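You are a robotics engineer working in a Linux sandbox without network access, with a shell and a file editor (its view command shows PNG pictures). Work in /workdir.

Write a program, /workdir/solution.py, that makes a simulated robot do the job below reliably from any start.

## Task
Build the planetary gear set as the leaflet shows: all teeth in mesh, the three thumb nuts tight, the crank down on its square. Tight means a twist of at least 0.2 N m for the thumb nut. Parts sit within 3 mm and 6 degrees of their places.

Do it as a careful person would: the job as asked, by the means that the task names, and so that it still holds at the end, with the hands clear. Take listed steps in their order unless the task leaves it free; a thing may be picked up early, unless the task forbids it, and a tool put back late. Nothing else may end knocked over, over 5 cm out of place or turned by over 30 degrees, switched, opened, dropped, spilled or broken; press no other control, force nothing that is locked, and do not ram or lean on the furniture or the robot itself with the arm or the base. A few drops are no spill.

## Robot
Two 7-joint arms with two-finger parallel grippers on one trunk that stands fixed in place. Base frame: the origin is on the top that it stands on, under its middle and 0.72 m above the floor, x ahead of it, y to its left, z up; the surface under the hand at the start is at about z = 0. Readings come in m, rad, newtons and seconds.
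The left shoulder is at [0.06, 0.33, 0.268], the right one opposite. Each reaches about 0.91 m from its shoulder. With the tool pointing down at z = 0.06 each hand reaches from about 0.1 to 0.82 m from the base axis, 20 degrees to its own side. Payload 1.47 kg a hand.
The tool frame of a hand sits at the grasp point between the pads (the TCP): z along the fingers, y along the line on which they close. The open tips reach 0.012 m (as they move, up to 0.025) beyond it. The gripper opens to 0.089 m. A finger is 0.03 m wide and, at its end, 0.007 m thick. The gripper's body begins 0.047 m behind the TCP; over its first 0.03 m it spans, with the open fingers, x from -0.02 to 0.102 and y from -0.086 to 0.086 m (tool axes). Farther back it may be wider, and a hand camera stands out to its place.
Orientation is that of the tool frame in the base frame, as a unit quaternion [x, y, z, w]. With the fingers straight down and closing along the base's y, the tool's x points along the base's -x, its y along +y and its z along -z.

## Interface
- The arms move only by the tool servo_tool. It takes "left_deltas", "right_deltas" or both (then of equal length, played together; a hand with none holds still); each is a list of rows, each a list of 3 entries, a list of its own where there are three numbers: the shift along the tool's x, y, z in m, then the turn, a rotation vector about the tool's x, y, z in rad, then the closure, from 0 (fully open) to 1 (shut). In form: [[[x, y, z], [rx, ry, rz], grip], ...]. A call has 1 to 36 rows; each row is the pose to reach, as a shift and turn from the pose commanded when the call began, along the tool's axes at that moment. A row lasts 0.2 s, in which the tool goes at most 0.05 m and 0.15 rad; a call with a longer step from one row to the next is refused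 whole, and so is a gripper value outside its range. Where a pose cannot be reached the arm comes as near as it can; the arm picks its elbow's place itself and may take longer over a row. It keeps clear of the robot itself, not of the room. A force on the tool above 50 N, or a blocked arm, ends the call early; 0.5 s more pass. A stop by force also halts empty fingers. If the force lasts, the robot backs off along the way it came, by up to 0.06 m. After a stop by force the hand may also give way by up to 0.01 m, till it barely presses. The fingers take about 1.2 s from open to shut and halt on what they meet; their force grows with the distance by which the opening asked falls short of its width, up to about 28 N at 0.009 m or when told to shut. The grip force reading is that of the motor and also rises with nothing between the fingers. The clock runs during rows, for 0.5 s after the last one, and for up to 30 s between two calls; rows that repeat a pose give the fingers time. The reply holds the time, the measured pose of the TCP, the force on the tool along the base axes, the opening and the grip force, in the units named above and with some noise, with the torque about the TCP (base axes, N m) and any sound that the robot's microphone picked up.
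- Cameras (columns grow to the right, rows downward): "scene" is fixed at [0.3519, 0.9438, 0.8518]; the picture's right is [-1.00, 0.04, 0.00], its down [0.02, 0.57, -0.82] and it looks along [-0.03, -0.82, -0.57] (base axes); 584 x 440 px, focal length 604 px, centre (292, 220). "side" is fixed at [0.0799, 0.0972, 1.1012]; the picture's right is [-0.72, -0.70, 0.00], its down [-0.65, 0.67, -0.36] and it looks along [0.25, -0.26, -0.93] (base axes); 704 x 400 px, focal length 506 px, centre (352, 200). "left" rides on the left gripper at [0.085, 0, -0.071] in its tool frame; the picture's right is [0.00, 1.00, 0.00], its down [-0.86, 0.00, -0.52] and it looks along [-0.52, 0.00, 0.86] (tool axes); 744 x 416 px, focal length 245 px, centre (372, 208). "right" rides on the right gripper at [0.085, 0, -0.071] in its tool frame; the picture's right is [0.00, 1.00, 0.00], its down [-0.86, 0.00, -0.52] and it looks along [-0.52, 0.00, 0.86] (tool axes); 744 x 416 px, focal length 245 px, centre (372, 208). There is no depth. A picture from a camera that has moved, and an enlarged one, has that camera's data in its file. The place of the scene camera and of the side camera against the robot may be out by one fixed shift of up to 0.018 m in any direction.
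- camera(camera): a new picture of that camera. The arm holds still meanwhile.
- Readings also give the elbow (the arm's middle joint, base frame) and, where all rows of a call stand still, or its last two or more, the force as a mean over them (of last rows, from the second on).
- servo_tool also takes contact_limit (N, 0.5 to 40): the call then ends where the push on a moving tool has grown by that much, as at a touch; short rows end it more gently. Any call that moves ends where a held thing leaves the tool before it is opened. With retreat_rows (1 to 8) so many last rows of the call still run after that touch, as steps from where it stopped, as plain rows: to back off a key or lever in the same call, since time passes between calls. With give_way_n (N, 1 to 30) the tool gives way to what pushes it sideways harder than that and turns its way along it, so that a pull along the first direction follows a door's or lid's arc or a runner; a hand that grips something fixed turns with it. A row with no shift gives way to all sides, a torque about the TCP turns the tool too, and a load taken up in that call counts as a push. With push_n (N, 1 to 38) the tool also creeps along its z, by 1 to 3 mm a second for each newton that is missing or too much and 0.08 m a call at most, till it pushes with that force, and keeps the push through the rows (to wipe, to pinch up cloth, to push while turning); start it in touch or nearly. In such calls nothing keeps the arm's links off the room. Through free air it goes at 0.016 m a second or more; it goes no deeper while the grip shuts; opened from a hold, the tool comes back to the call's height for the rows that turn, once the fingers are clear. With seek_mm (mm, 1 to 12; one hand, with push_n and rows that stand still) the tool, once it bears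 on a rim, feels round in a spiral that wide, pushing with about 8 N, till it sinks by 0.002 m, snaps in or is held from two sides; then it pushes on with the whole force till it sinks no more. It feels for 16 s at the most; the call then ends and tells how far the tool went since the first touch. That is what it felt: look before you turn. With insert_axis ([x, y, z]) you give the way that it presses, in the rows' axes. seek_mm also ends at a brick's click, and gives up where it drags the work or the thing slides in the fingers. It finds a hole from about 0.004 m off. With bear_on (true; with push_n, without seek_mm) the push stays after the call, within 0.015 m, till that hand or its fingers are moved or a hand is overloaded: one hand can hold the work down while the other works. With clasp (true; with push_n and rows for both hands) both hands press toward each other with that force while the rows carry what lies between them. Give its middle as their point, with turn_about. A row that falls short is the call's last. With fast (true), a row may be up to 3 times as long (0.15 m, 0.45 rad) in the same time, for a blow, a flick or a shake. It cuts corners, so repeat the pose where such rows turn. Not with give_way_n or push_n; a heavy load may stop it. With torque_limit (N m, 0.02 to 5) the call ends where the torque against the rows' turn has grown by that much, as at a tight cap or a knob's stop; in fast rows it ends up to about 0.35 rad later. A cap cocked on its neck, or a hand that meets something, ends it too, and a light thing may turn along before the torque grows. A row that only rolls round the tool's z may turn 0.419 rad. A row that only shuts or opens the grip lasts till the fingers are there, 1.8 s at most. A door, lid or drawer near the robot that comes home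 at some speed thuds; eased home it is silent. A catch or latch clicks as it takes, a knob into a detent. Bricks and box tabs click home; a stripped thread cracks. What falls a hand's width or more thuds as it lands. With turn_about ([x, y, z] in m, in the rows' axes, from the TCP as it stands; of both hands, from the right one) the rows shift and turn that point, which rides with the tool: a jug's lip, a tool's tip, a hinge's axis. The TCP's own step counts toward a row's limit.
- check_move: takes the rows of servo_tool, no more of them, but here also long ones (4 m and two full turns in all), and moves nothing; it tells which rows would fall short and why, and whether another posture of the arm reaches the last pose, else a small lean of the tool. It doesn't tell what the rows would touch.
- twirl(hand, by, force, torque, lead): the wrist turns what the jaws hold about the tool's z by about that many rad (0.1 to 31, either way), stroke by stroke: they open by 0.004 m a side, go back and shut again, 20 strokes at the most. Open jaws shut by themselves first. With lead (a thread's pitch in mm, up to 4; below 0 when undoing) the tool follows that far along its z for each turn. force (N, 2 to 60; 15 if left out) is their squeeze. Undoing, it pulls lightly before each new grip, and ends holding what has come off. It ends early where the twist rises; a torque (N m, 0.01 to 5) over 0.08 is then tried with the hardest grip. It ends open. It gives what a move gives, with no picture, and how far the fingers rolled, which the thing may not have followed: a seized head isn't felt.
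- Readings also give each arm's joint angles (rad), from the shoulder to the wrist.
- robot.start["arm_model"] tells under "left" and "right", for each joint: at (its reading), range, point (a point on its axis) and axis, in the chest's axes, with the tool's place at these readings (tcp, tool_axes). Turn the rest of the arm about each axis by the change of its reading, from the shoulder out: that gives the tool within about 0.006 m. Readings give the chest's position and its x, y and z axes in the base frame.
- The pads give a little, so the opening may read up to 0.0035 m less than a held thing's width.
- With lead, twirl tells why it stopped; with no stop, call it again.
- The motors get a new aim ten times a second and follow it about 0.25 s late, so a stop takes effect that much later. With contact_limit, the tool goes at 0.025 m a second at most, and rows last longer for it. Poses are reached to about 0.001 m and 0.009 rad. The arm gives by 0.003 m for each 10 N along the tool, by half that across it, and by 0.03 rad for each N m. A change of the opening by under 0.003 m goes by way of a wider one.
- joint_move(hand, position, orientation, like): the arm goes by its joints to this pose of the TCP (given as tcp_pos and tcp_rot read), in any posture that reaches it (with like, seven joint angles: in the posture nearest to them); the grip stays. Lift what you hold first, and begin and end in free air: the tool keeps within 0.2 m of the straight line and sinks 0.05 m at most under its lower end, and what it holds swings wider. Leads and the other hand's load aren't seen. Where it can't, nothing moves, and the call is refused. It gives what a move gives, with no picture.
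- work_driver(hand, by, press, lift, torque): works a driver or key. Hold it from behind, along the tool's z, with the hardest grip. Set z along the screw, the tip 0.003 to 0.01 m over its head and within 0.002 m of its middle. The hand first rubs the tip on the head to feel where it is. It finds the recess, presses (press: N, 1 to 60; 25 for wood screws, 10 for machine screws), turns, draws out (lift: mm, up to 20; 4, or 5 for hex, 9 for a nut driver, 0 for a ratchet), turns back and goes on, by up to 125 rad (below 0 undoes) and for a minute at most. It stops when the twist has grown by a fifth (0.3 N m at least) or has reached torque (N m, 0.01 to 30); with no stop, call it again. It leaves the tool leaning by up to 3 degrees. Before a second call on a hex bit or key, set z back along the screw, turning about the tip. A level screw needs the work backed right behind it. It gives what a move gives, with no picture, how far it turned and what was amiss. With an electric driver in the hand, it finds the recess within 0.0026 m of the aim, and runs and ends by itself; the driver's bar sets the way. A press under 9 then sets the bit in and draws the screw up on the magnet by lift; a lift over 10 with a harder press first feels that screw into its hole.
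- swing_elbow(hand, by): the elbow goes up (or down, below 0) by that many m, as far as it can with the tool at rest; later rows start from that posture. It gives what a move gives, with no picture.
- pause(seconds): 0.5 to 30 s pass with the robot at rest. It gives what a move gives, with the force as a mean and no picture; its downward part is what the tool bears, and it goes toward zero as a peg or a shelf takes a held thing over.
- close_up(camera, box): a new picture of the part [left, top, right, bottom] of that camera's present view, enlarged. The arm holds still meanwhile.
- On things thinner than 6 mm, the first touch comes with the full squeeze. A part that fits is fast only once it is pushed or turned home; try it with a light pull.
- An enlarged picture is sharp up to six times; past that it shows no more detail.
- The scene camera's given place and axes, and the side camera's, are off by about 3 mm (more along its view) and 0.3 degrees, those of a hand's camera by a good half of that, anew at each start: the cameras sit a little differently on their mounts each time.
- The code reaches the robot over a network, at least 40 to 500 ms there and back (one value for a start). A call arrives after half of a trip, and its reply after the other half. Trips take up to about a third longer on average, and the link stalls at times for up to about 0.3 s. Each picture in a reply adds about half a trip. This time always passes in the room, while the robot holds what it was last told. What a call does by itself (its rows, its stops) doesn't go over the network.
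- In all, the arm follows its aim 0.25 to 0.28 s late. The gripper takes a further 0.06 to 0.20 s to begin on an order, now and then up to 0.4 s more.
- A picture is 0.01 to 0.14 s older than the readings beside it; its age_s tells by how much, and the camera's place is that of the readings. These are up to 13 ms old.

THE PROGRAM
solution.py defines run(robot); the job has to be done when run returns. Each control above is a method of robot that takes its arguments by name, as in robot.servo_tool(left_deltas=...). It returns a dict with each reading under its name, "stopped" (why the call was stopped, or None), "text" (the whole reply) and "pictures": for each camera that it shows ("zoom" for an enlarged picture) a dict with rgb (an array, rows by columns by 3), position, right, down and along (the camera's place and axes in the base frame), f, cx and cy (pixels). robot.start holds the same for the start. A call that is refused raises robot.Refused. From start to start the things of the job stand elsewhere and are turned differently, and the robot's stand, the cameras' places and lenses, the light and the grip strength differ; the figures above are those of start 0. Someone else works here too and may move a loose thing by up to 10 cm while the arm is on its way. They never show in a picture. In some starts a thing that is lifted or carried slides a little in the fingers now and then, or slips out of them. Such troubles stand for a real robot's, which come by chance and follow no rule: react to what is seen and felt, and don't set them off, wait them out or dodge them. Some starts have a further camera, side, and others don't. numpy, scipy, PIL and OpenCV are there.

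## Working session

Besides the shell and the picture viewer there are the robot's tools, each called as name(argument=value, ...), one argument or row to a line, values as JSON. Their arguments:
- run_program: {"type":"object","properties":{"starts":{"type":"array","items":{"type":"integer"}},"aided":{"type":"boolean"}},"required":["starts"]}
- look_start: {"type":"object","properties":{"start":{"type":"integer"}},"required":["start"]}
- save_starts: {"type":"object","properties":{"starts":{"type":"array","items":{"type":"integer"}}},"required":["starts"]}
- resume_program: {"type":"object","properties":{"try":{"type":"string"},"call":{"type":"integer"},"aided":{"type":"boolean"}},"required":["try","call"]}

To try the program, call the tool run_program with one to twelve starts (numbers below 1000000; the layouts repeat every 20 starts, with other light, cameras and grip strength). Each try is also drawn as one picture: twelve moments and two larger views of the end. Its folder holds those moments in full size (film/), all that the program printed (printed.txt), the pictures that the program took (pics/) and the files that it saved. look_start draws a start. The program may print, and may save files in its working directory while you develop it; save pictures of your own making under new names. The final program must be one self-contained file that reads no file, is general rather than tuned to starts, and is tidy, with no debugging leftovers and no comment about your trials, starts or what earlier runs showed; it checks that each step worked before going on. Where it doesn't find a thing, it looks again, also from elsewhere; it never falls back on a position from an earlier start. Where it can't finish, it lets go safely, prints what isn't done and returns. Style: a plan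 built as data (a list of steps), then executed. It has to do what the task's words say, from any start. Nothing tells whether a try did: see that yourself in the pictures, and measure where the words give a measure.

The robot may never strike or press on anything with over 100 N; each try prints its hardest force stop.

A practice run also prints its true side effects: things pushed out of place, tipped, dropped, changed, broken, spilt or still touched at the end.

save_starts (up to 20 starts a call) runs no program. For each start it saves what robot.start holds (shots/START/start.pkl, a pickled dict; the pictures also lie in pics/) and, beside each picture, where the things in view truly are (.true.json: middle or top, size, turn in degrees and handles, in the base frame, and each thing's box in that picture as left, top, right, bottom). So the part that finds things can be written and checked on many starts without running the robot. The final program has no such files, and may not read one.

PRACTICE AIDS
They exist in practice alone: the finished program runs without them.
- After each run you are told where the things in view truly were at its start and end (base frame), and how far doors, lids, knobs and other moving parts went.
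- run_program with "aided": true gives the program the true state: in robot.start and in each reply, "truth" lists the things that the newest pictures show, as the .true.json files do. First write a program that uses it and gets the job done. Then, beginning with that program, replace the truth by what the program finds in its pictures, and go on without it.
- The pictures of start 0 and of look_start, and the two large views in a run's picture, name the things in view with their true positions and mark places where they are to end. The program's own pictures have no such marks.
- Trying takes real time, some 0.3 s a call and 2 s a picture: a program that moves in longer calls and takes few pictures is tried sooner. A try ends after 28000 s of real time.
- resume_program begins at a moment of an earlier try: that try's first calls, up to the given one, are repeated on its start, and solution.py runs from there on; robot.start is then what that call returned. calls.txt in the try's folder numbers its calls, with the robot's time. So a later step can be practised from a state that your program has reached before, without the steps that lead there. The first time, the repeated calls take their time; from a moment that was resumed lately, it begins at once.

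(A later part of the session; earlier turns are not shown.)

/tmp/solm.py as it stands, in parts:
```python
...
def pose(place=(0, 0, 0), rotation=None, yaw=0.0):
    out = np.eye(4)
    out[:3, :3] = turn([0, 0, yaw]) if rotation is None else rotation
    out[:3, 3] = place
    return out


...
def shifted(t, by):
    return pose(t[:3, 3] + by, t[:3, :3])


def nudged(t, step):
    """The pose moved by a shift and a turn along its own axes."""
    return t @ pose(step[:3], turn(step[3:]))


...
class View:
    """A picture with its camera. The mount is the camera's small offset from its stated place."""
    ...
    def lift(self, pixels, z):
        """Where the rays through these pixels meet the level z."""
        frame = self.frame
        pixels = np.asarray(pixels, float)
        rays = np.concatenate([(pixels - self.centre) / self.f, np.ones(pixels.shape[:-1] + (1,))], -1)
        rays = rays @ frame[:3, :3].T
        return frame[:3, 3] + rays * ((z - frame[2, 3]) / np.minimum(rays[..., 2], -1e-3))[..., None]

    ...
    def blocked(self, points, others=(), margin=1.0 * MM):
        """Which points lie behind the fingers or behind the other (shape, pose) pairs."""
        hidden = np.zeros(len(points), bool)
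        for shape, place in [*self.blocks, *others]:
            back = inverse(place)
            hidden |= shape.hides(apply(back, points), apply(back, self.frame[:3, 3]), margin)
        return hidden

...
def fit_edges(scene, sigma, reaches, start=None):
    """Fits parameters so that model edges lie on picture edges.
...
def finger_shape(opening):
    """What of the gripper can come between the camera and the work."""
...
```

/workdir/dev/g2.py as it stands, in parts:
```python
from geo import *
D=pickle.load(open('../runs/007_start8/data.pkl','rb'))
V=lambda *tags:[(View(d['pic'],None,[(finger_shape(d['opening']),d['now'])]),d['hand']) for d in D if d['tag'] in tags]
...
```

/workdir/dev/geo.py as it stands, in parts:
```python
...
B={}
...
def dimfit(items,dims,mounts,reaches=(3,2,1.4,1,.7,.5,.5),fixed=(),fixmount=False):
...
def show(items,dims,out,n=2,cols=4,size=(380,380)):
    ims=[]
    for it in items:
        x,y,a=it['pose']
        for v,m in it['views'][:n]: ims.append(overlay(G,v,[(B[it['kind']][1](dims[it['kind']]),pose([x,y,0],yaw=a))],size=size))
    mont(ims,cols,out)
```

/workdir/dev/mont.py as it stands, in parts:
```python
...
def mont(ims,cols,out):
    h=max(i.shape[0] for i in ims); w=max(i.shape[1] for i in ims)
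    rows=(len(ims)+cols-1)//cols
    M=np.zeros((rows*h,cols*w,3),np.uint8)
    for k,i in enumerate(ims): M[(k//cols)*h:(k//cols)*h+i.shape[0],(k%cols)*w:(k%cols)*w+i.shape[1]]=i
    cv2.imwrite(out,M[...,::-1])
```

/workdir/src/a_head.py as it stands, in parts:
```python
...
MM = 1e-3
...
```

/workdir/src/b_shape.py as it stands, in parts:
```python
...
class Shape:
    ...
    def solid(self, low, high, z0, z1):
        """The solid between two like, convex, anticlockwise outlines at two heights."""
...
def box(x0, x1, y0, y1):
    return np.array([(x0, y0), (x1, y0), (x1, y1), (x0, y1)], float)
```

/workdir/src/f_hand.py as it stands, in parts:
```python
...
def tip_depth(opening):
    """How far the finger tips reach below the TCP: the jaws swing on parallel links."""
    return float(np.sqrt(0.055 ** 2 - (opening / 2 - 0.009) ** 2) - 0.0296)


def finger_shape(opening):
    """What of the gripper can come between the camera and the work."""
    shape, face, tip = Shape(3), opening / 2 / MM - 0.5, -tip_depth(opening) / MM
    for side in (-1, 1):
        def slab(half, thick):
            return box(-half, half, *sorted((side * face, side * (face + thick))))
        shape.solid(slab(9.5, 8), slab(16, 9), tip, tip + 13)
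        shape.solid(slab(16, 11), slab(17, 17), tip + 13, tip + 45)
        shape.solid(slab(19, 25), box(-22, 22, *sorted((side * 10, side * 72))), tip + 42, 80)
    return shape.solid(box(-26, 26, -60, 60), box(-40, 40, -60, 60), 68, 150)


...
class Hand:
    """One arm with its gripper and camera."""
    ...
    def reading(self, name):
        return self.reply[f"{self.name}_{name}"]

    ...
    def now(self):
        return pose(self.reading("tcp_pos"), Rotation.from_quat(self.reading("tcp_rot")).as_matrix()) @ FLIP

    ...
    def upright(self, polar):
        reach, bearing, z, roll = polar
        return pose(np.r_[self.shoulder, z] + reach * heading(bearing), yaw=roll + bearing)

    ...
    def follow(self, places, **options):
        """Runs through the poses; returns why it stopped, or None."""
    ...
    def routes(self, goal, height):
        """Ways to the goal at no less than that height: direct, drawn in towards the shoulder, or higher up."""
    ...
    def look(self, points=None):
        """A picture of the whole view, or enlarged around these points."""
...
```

View /workdir/pics/a.png

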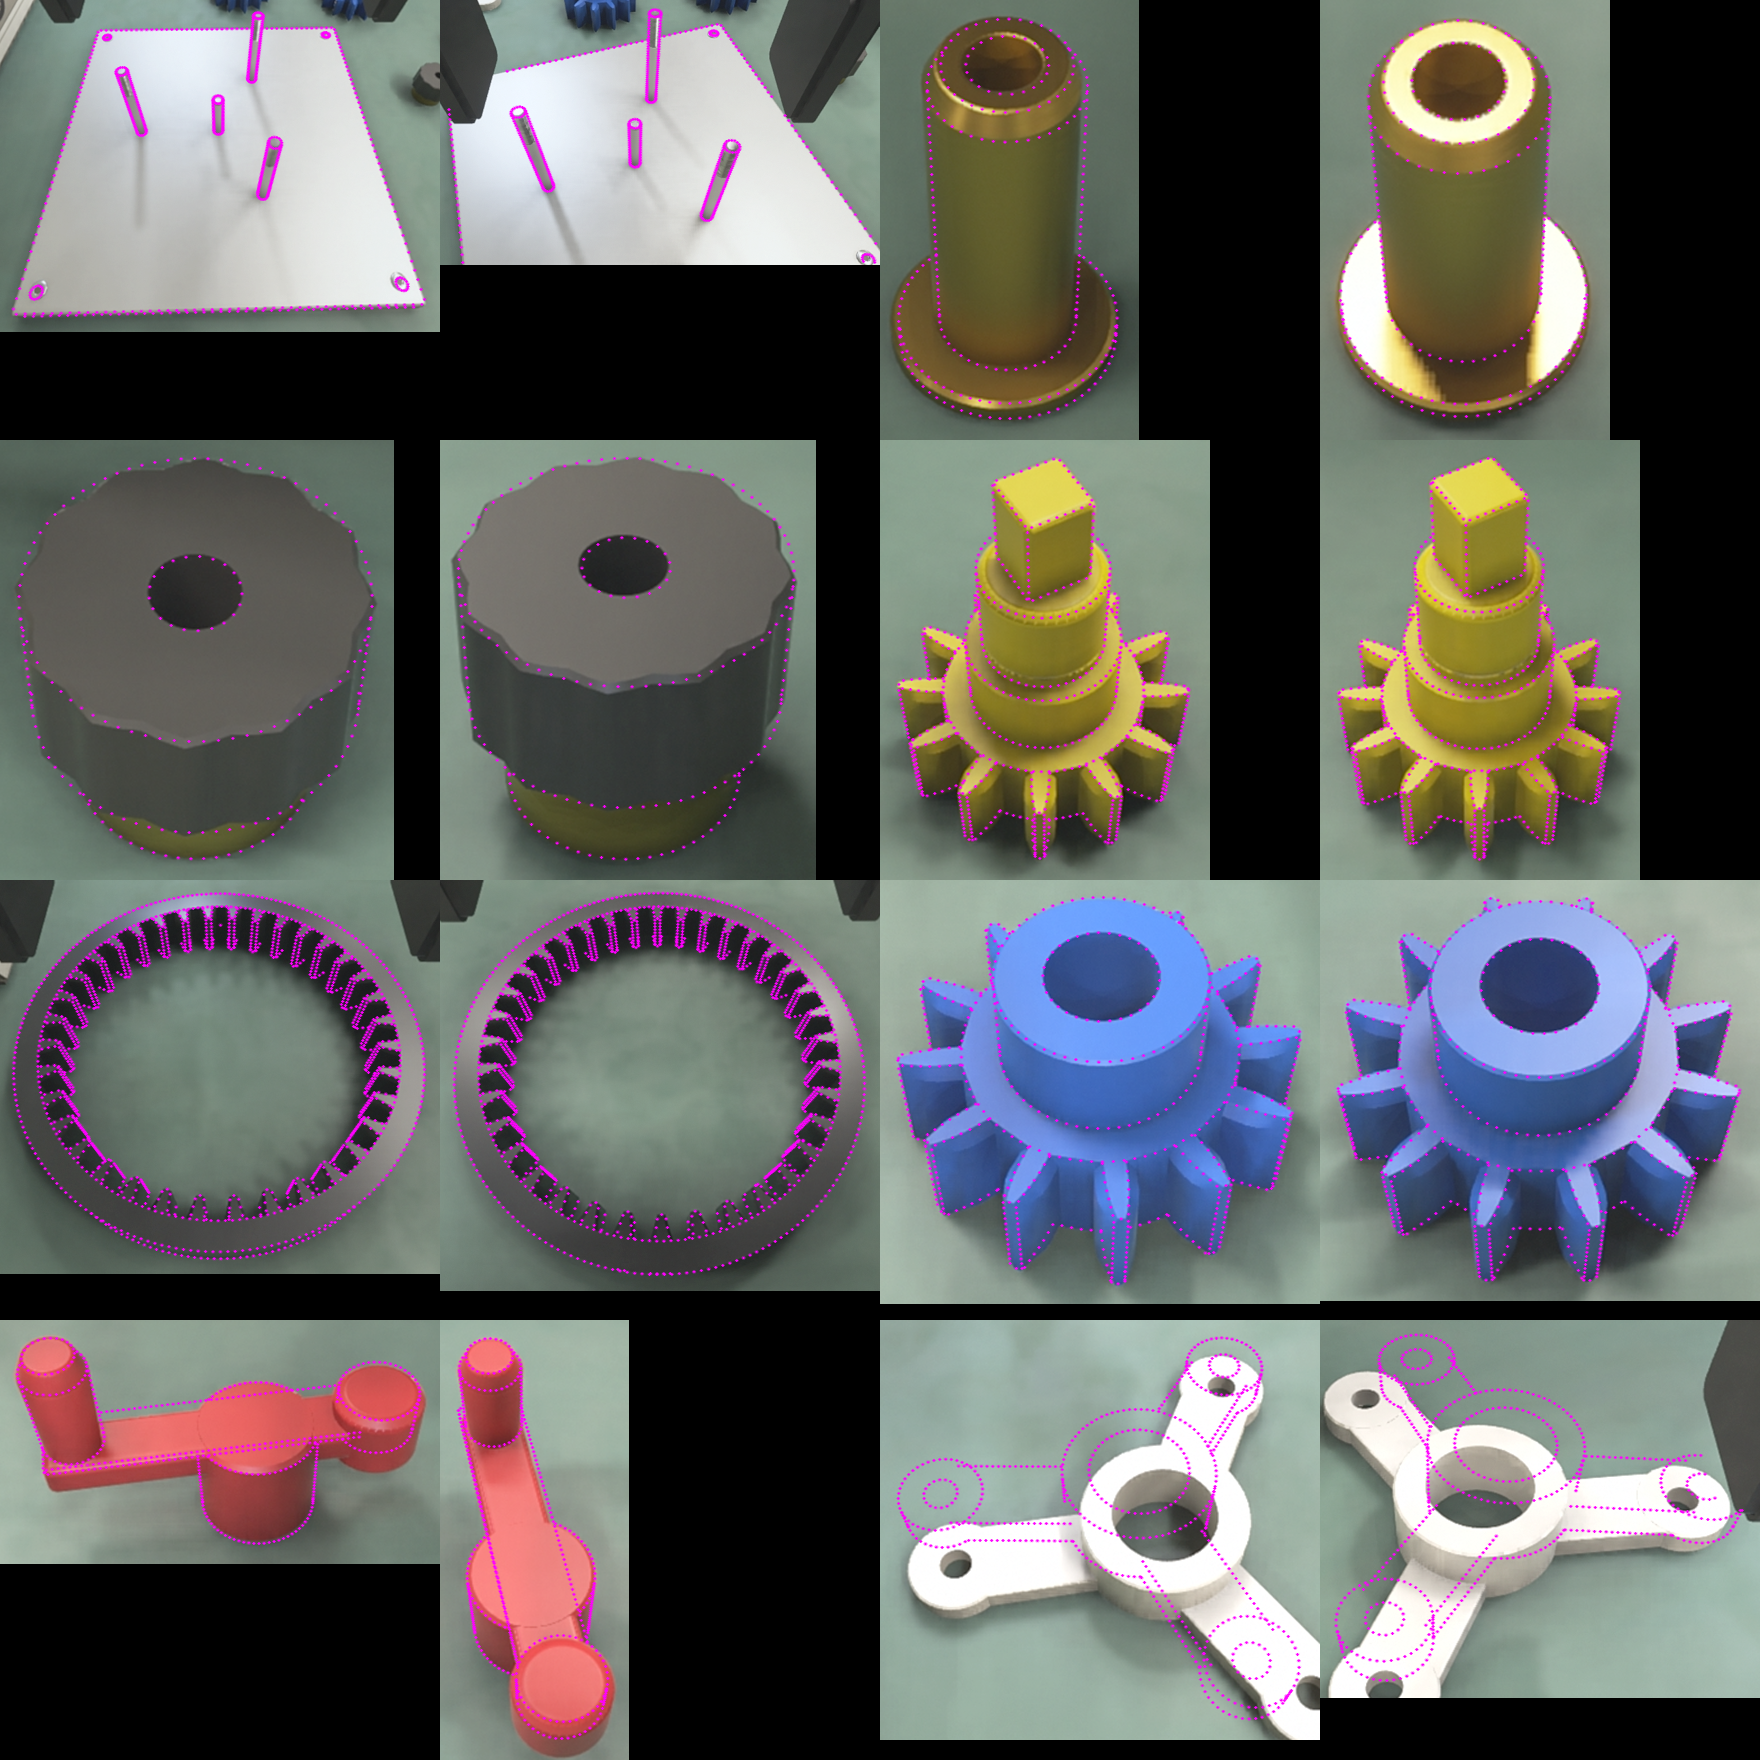

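```bash
cd /workdir/dev; cat > g3.py <<'E'
from geo import *
D=pickle.load(open('../runs/007_start8/data.pkl','rb'))
V=lambda *tags:[(View(d['pic'],None,[(finger_shape(d['opening']),d['now'])]),d['hand']) for d in D if d['tag'] in tags]
r=np.radians
poses,dims,mounts=pickle.load(open('g2.pkl','rb'))
items=[dict(kind=k,pose=p,views=V(k,k.replace('plate','pins'))) for k,p in zip(['plate','bush','nut','sun','ring','planet','crank','bridge'],poses)]
items[-1]['pose']=(.4975,-.2175,r(8)); dims['bridge']=dict(B['bridge'][0]); dims['crank'].update(z0=18,z1=24.5,h=24.7,w=6.5,zw0=18)
dimfit(items[-2:],{k:dims[k] for k in('bridge','crank')},mounts,reaches=(3,2,2,1.4),fixmount=True)
dimfit(items,dims,mounts,reaches=(1.4,1.4,1,1,1,.7,.7,.7,.5,.5,.5))
pickle.dump(([it['pose'] for it in items],dims,mounts),open('g3.pkl','wb'))
for it in items:
    x,y,a=it['pose']; P=pose([x,y,0],yaw=a); sh=B[it['kind']][1](dims[it['kind']])
    for v,m in it['views']:
        v.mount=mounts[m]
        if it['kind']=='plate':
            f=fit_edges(lambda q:[(v,v.frame,sh,nudged(P,q),())],[.003]*3+[.01]*3,(2,1,.7,.5))
            print(it['kind'],m,f.values*1000,round(f.support,2),f.spread[:3]*1000)
        else:
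            f=fit_edges(lambda q:[(v,v.frame,sh,shifted(P,[q[0],q[1],0]),())],[.003]*2,(2,1,.7,.5))
            print(it['kind'],m,f.values*1000,round(f.support,2))
show(items[-2:],dims,'/workdir/pics/a.png',n=3,cols=3,size=(500,380))
E
time python3 g3.py | tail -n +14
```

```text
bridge {'rh': 19.0, 'h': 15.21, 'rb': 11.8, 'R': 47.93, 'w': 9.02, 't': 5.11, 're': 11.03, 'rk': 3.56}
crank {'rh': 13.42, 'h': 24.5, 'w': 6.66, 'z0': 18.74, 'z1': 24.52, 'end': 45.27, 'xk': 38.95, 'rk': 6.68, 'zk': 45.62, 'rkt': 4.86, 'top': 49.52, 'xw': -26.3, 'rw': 8.13, 'zw0': 19.36, 'zw1': 30.41}
plate {'a': 94.6, 't': 8.92, 'r': 2.81, 'zc': 41.55, 'zs': 66.42, 'R': 48.06, 's': 86.34, 'rs': 2.68}
left [ 0.175  0.39  -0.523  0.238  1.979  1.251]
right [ 0.305  2.082  0.077  1.927 -0.826 -2.487]
plate [406.597  10.24 ] 0.04684743127402066
bush [308.038 351.53 ] 0.005417507436880926
nut [257.673 -22.139] 0.002300685778399996
sun [215.505  89.689] 54.653158483444805
ring [458.951 266.744] -86.16322816762045
planet [ 362.237 -234.558] -113.07115647000465
crank [ 426.708 -388.36 ] -157.89092376316384
bridge [ 497.345 -217.291] 8.120043571225747
plate left [ 0.011  0.027  0.332 -3.498 -2.018  0.252] 0.65 [0.07  0.063 0.151]
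plate left [ 0.144  0.014 -0.075  2.513  1.165  0.468] 0.63 [0.059 0.087 0.126]
plate left [ 0.236  0.034  0.103 -3.078 -1.431  0.133] 0.87 [0.071 0.06  0.212]
plate left [-0.066 -0.277 -0.095 -1.922 -1.617  0.337] 0.86 [0.073 0.059 0.18 ]
plate left [ 0.095  0.04   0.054 -0.824 -0.439  0.561] 0.8 [0.042 0.091 0.122]
plate left [ 0.018  0.031 -0.246 -0.437 -0.872  0.111] 0.9 [0.04  0.072 0.11 ]
plate left [ 0.1    0.218  0.018 -0.448  0.363  0.837] 0.83 [0.05  0.076 0.094]
plate right [-0.747  0.056  0.182 -1.534  1.545  0.243] 0.69 [0.07  0.066 0.156]
plate right [-0.396 -0.2    0.127 -0.103  1.16  -1.566] 0.82 [0.047 0.088 0.123]
plate right [-0.215 -0.015 -0.104 -0.877 -0.68   0.99 ] 0.86 [0.083 0.065 0.23 ]
plate right [-0.08  -0.079  0.077 -2.102 -2.124 -0.488] 0.87 [0.068 0.055 0.167]
plate right [-0.077 -0.015 -0.238  0.117  0.839  0.076] 0.78 [0.047 0.079 0.121]
bush left [-0.52   0.218] 0.85
bush left [ 0.013 -0.002] 0.97
bush left [0.013 0.048] 0.93
nut left [0.054 0.061] 0.81
nut left [-0.277 -0.167] 0.82
nut left [-0.011  0.012] 0.84
sun left [ 0.033 -0.007] 0.82
sun left [-0.028 -0.003] 0.82
sun left [-0.004  0.032] 0.74
ring left [0.013 0.042] 0.69
ring left [-0.078  0.005] 0.67
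ring left [ 0.099 -0.065] 0.68
planet right [ 0.32  -0.018] 0.84
planet right [-0.103 -0.014] 0.9
planet right [-0.067  0.055] 0.86
crank right [-0.049  0.046] 0.68
crank right [ 0.021 -0.054] 0.62
crank right [0.    0.038] 0.67
bridge right [-0.009  0.023] 0.86
bridge right [0.083 0.006] 0.87
bridge right [-0.09  -0.104] 0.87
real	0m19.943s
user	0m28.979s
sys	0m0.607s
```

View /workdir/pics/a.png

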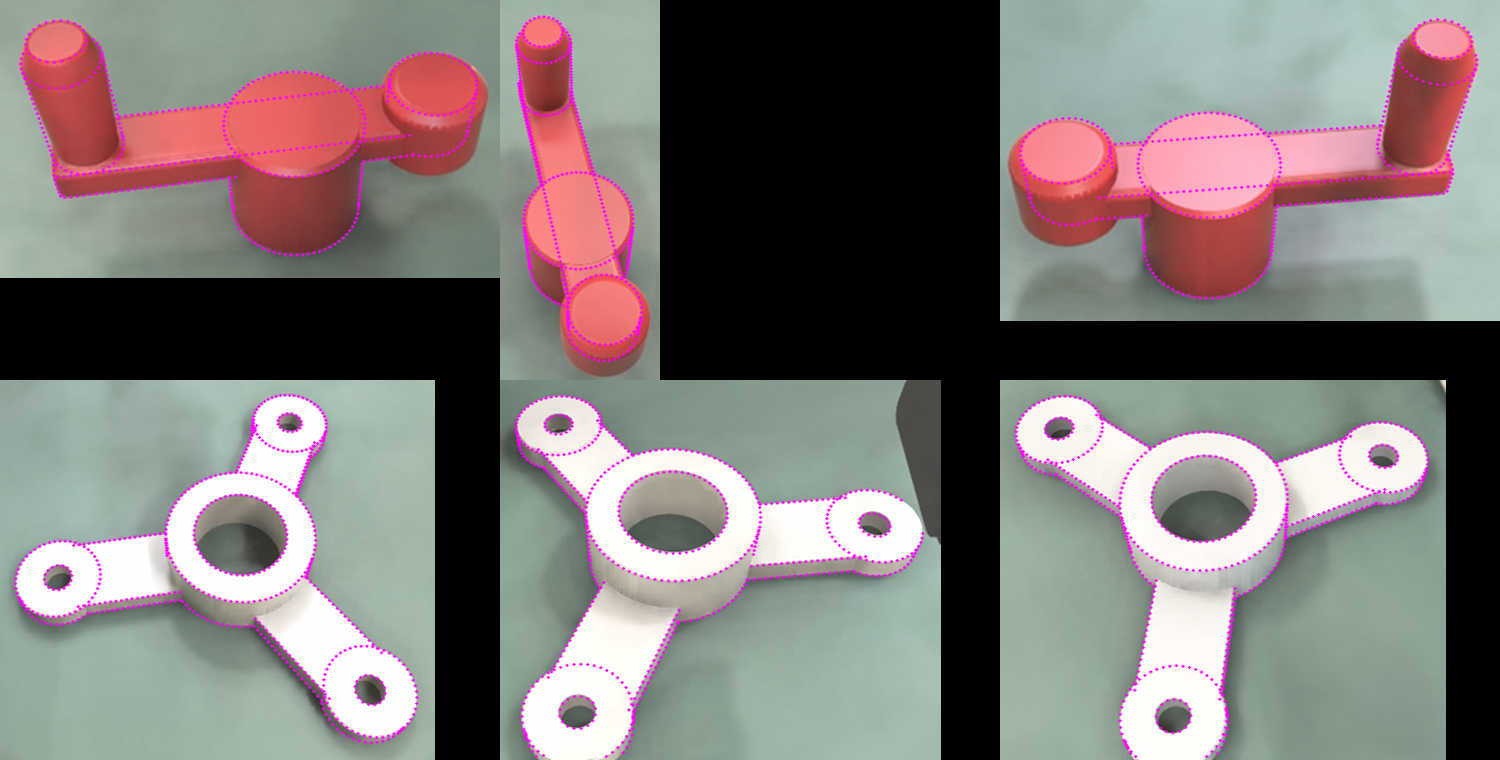

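```bash
cd /workdir/dev; cat > t2.py <<'E'
from geo import *
D=pickle.load(open('../runs/007_start8/data.pkl','rb'))
poses,dims,mounts=pickle.load(open('g3.pkl','rb'))
ims=[d['pic']['rgb'][::-1,::-1] for d in D if d['tag'] in('survey',)][::1]
ims=[ims[k] for k in(0,2,3,5)]+[d['pic']['rgb'][::-1,::-1] for d in D if d['tag'] in('post',)]
for d in [d for d in D if d['tag']=='fingers'][1::2]:
    v=View(d['pic'],mounts['right'],[(finger_shape(d['opening']),d['now'])])
    uv=np.stack(np.meshgrid(np.arange(0,744,3),np.arange(0,416,3)),-1).reshape(-1,2)
    b=v.blocked(v.lift(uv,-0.1),margin=0); im=(255*(v.rgb/255.)**.6).astype(np.uint8); im[uv[b,1],uv[b,0]]=(255,0,255); ims.append(im[::-1,::-1])
mont(ims,2,'../pics/a.png')
E
python3 t2.py
```

```text
(no output)
```

View /workdir/pics/a.png

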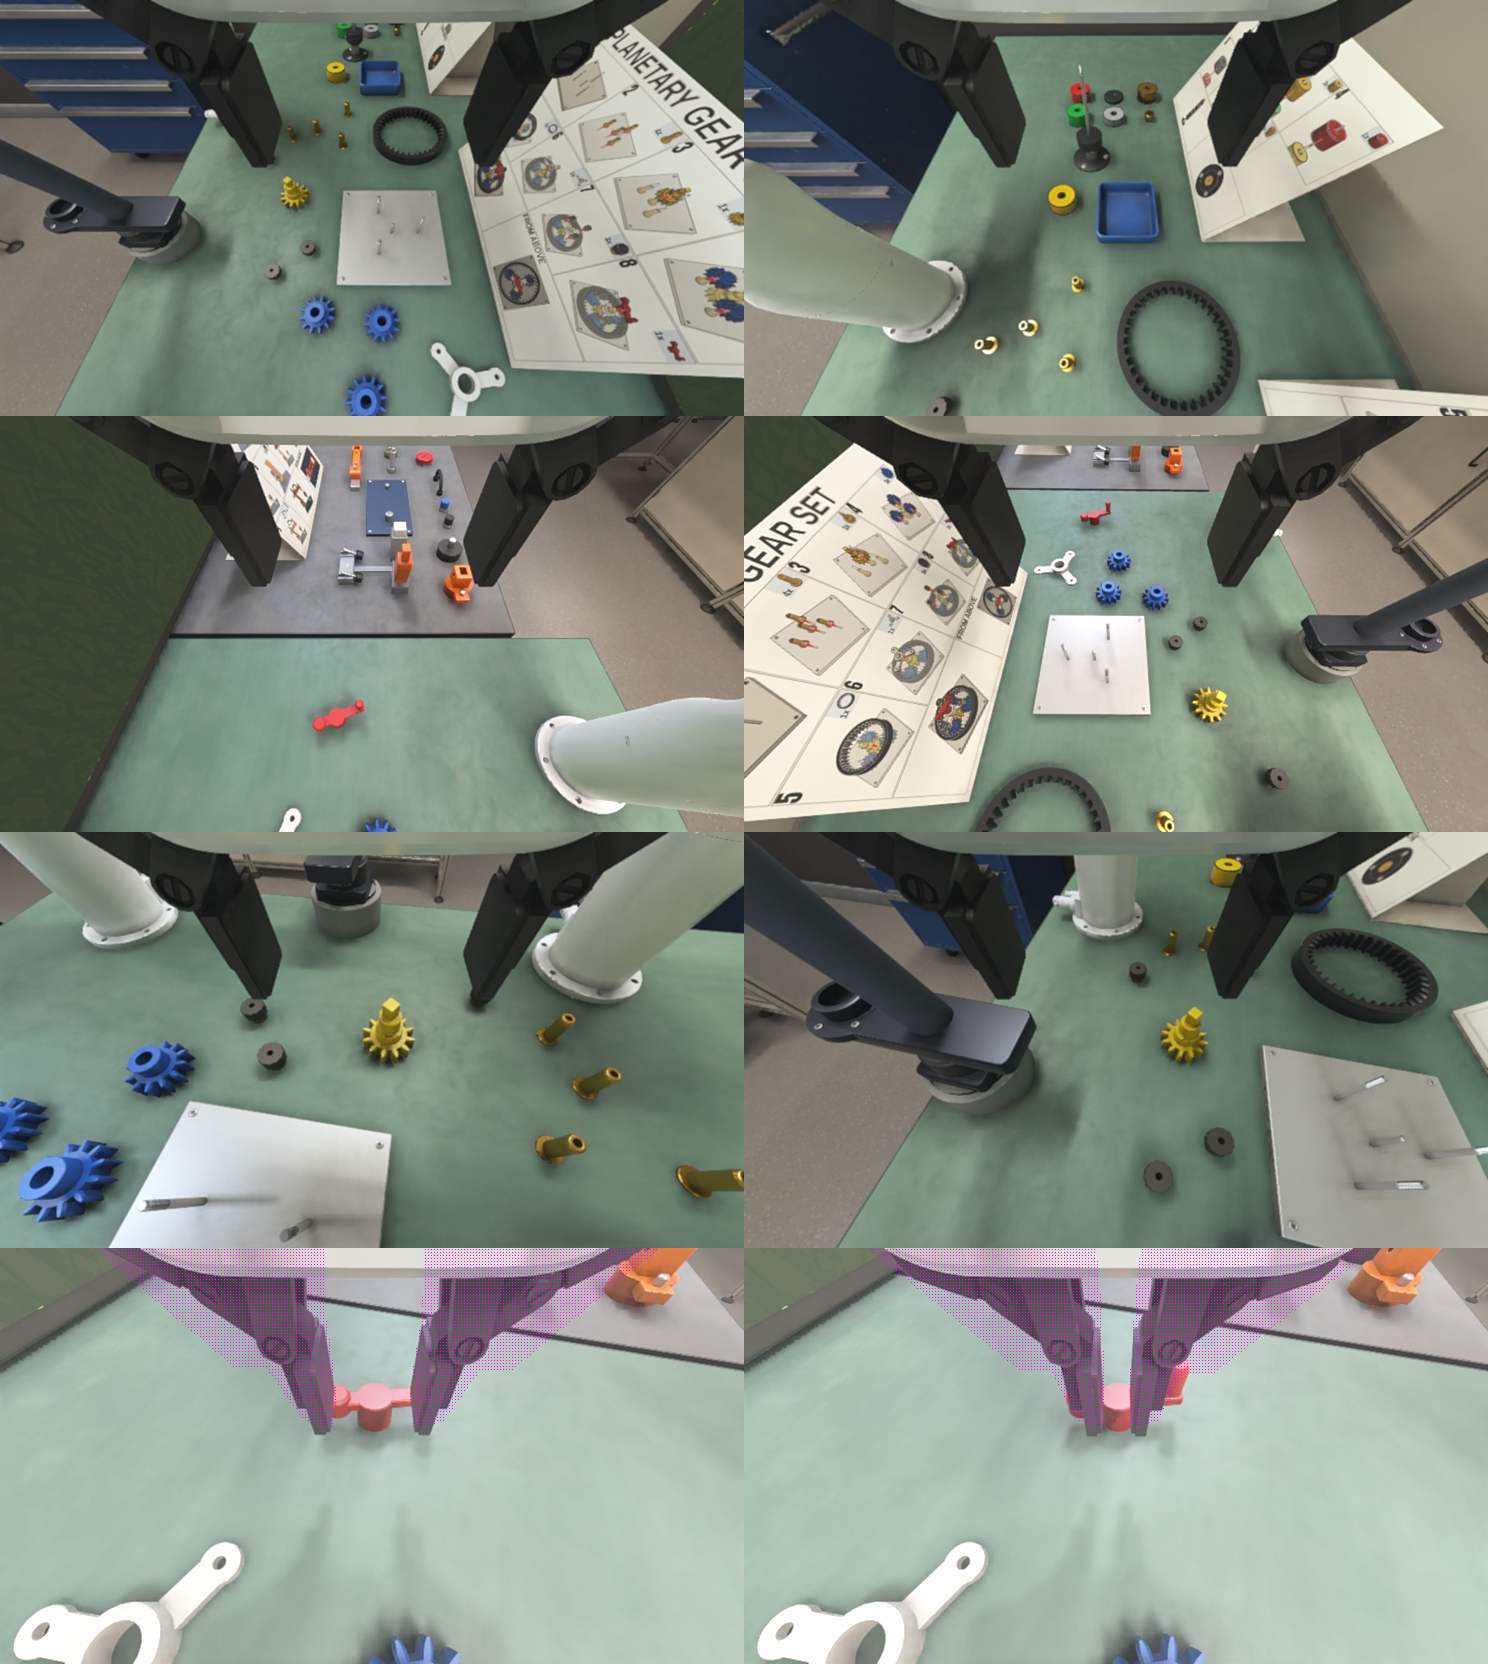

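```bash
cd /workdir; python3 - <<'E'
s=open('src/f_hand.py').read()
s=s.replace("opening / 2 / MM - 0.5, -tip_depth(opening) / MM","opening / 2 / MM - 0.5, -tip_depth(opening) / MM - 1")
s=s.replace("shape.solid(box(-26, 26, -60, 60), box(-40, 40, -60, 60), 68, 150)","shape.solid(box(-23, 23, -55, 55), box(-40, 40, -55, 55), 42, 150)")
open('src/f_hand.py','w').write(s)
E
cat > dev/e5.py <<'E'
import pickle
np.set_printoptions(precision=2, suppress=True, linewidth=160)
def run(robot):
    L,R=Hand(robot,'left'),Hand(robot,'right')
    data=[]; log=open('log.txt','w')
    def travel(H,goal,h=0.15):
        st=H.follow(next(H.routes(goal,h)))
        print(H.name,goal[:3,3],st,H.reading('joint angles'),H.reply['clock'],file=log,flush=True)
    def shot(H,tag,pts):
        v=H.look(pts); data.append(dict(tag=tag,hand=H.name,now=H.now,opening=H.opening,pic=dict(rgb=v.rgb,f=v.f,cx=v.centre[0]+.5,cy=v.centre[1]+.5,position=v.stated[:3,3],right=v.stated[:3,0],down=v.stated[:3,1],along=v.stated[:3,2])))
        pickle.dump(data,open('data.pkl','wb'))
    def park(H):
        travel(H,H.upright([0.33,H.side*1.3,0.38,np.pi-H.side*1.0]),0.35)
        q=H.reading('joint angles')
        try:
            if H.side>0: H.reply=robot.swing_elbow(hand=H.name,by=0.2)
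            else:
                H.reply=robot.joint_move(hand=H.name,position=H.reading('tcp_pos'),orientation=H.reading('tcp_rot'),like=[-1.3,-.8,0,2.1,0,1.6,q[6]])
            print('  reset',H.reading('joint angles'),H.now[:3,3],H.reply['clock'],H.reply['stopped'],file=log,flush=True)
        except robot.Refused as e: print('  refused',e,file=log,flush=True)
    park(R)
    for y in (.25,-.12):
        travel(L,pose([.37,y,.35],yaw=np.pi/2),.35); shot(L,'survey',None)
    park(L)
    for y in (-.44,-.18,.1):
        travel(R,pose([.37,y,.35],yaw=-np.pi/2),.35); shot(R,'survey',None)
E
cat src/a_head.py src/b_shape.py src/d_view.py src/f_hand.py dev/e5.py > solution.py
```

```text
(no output)
```

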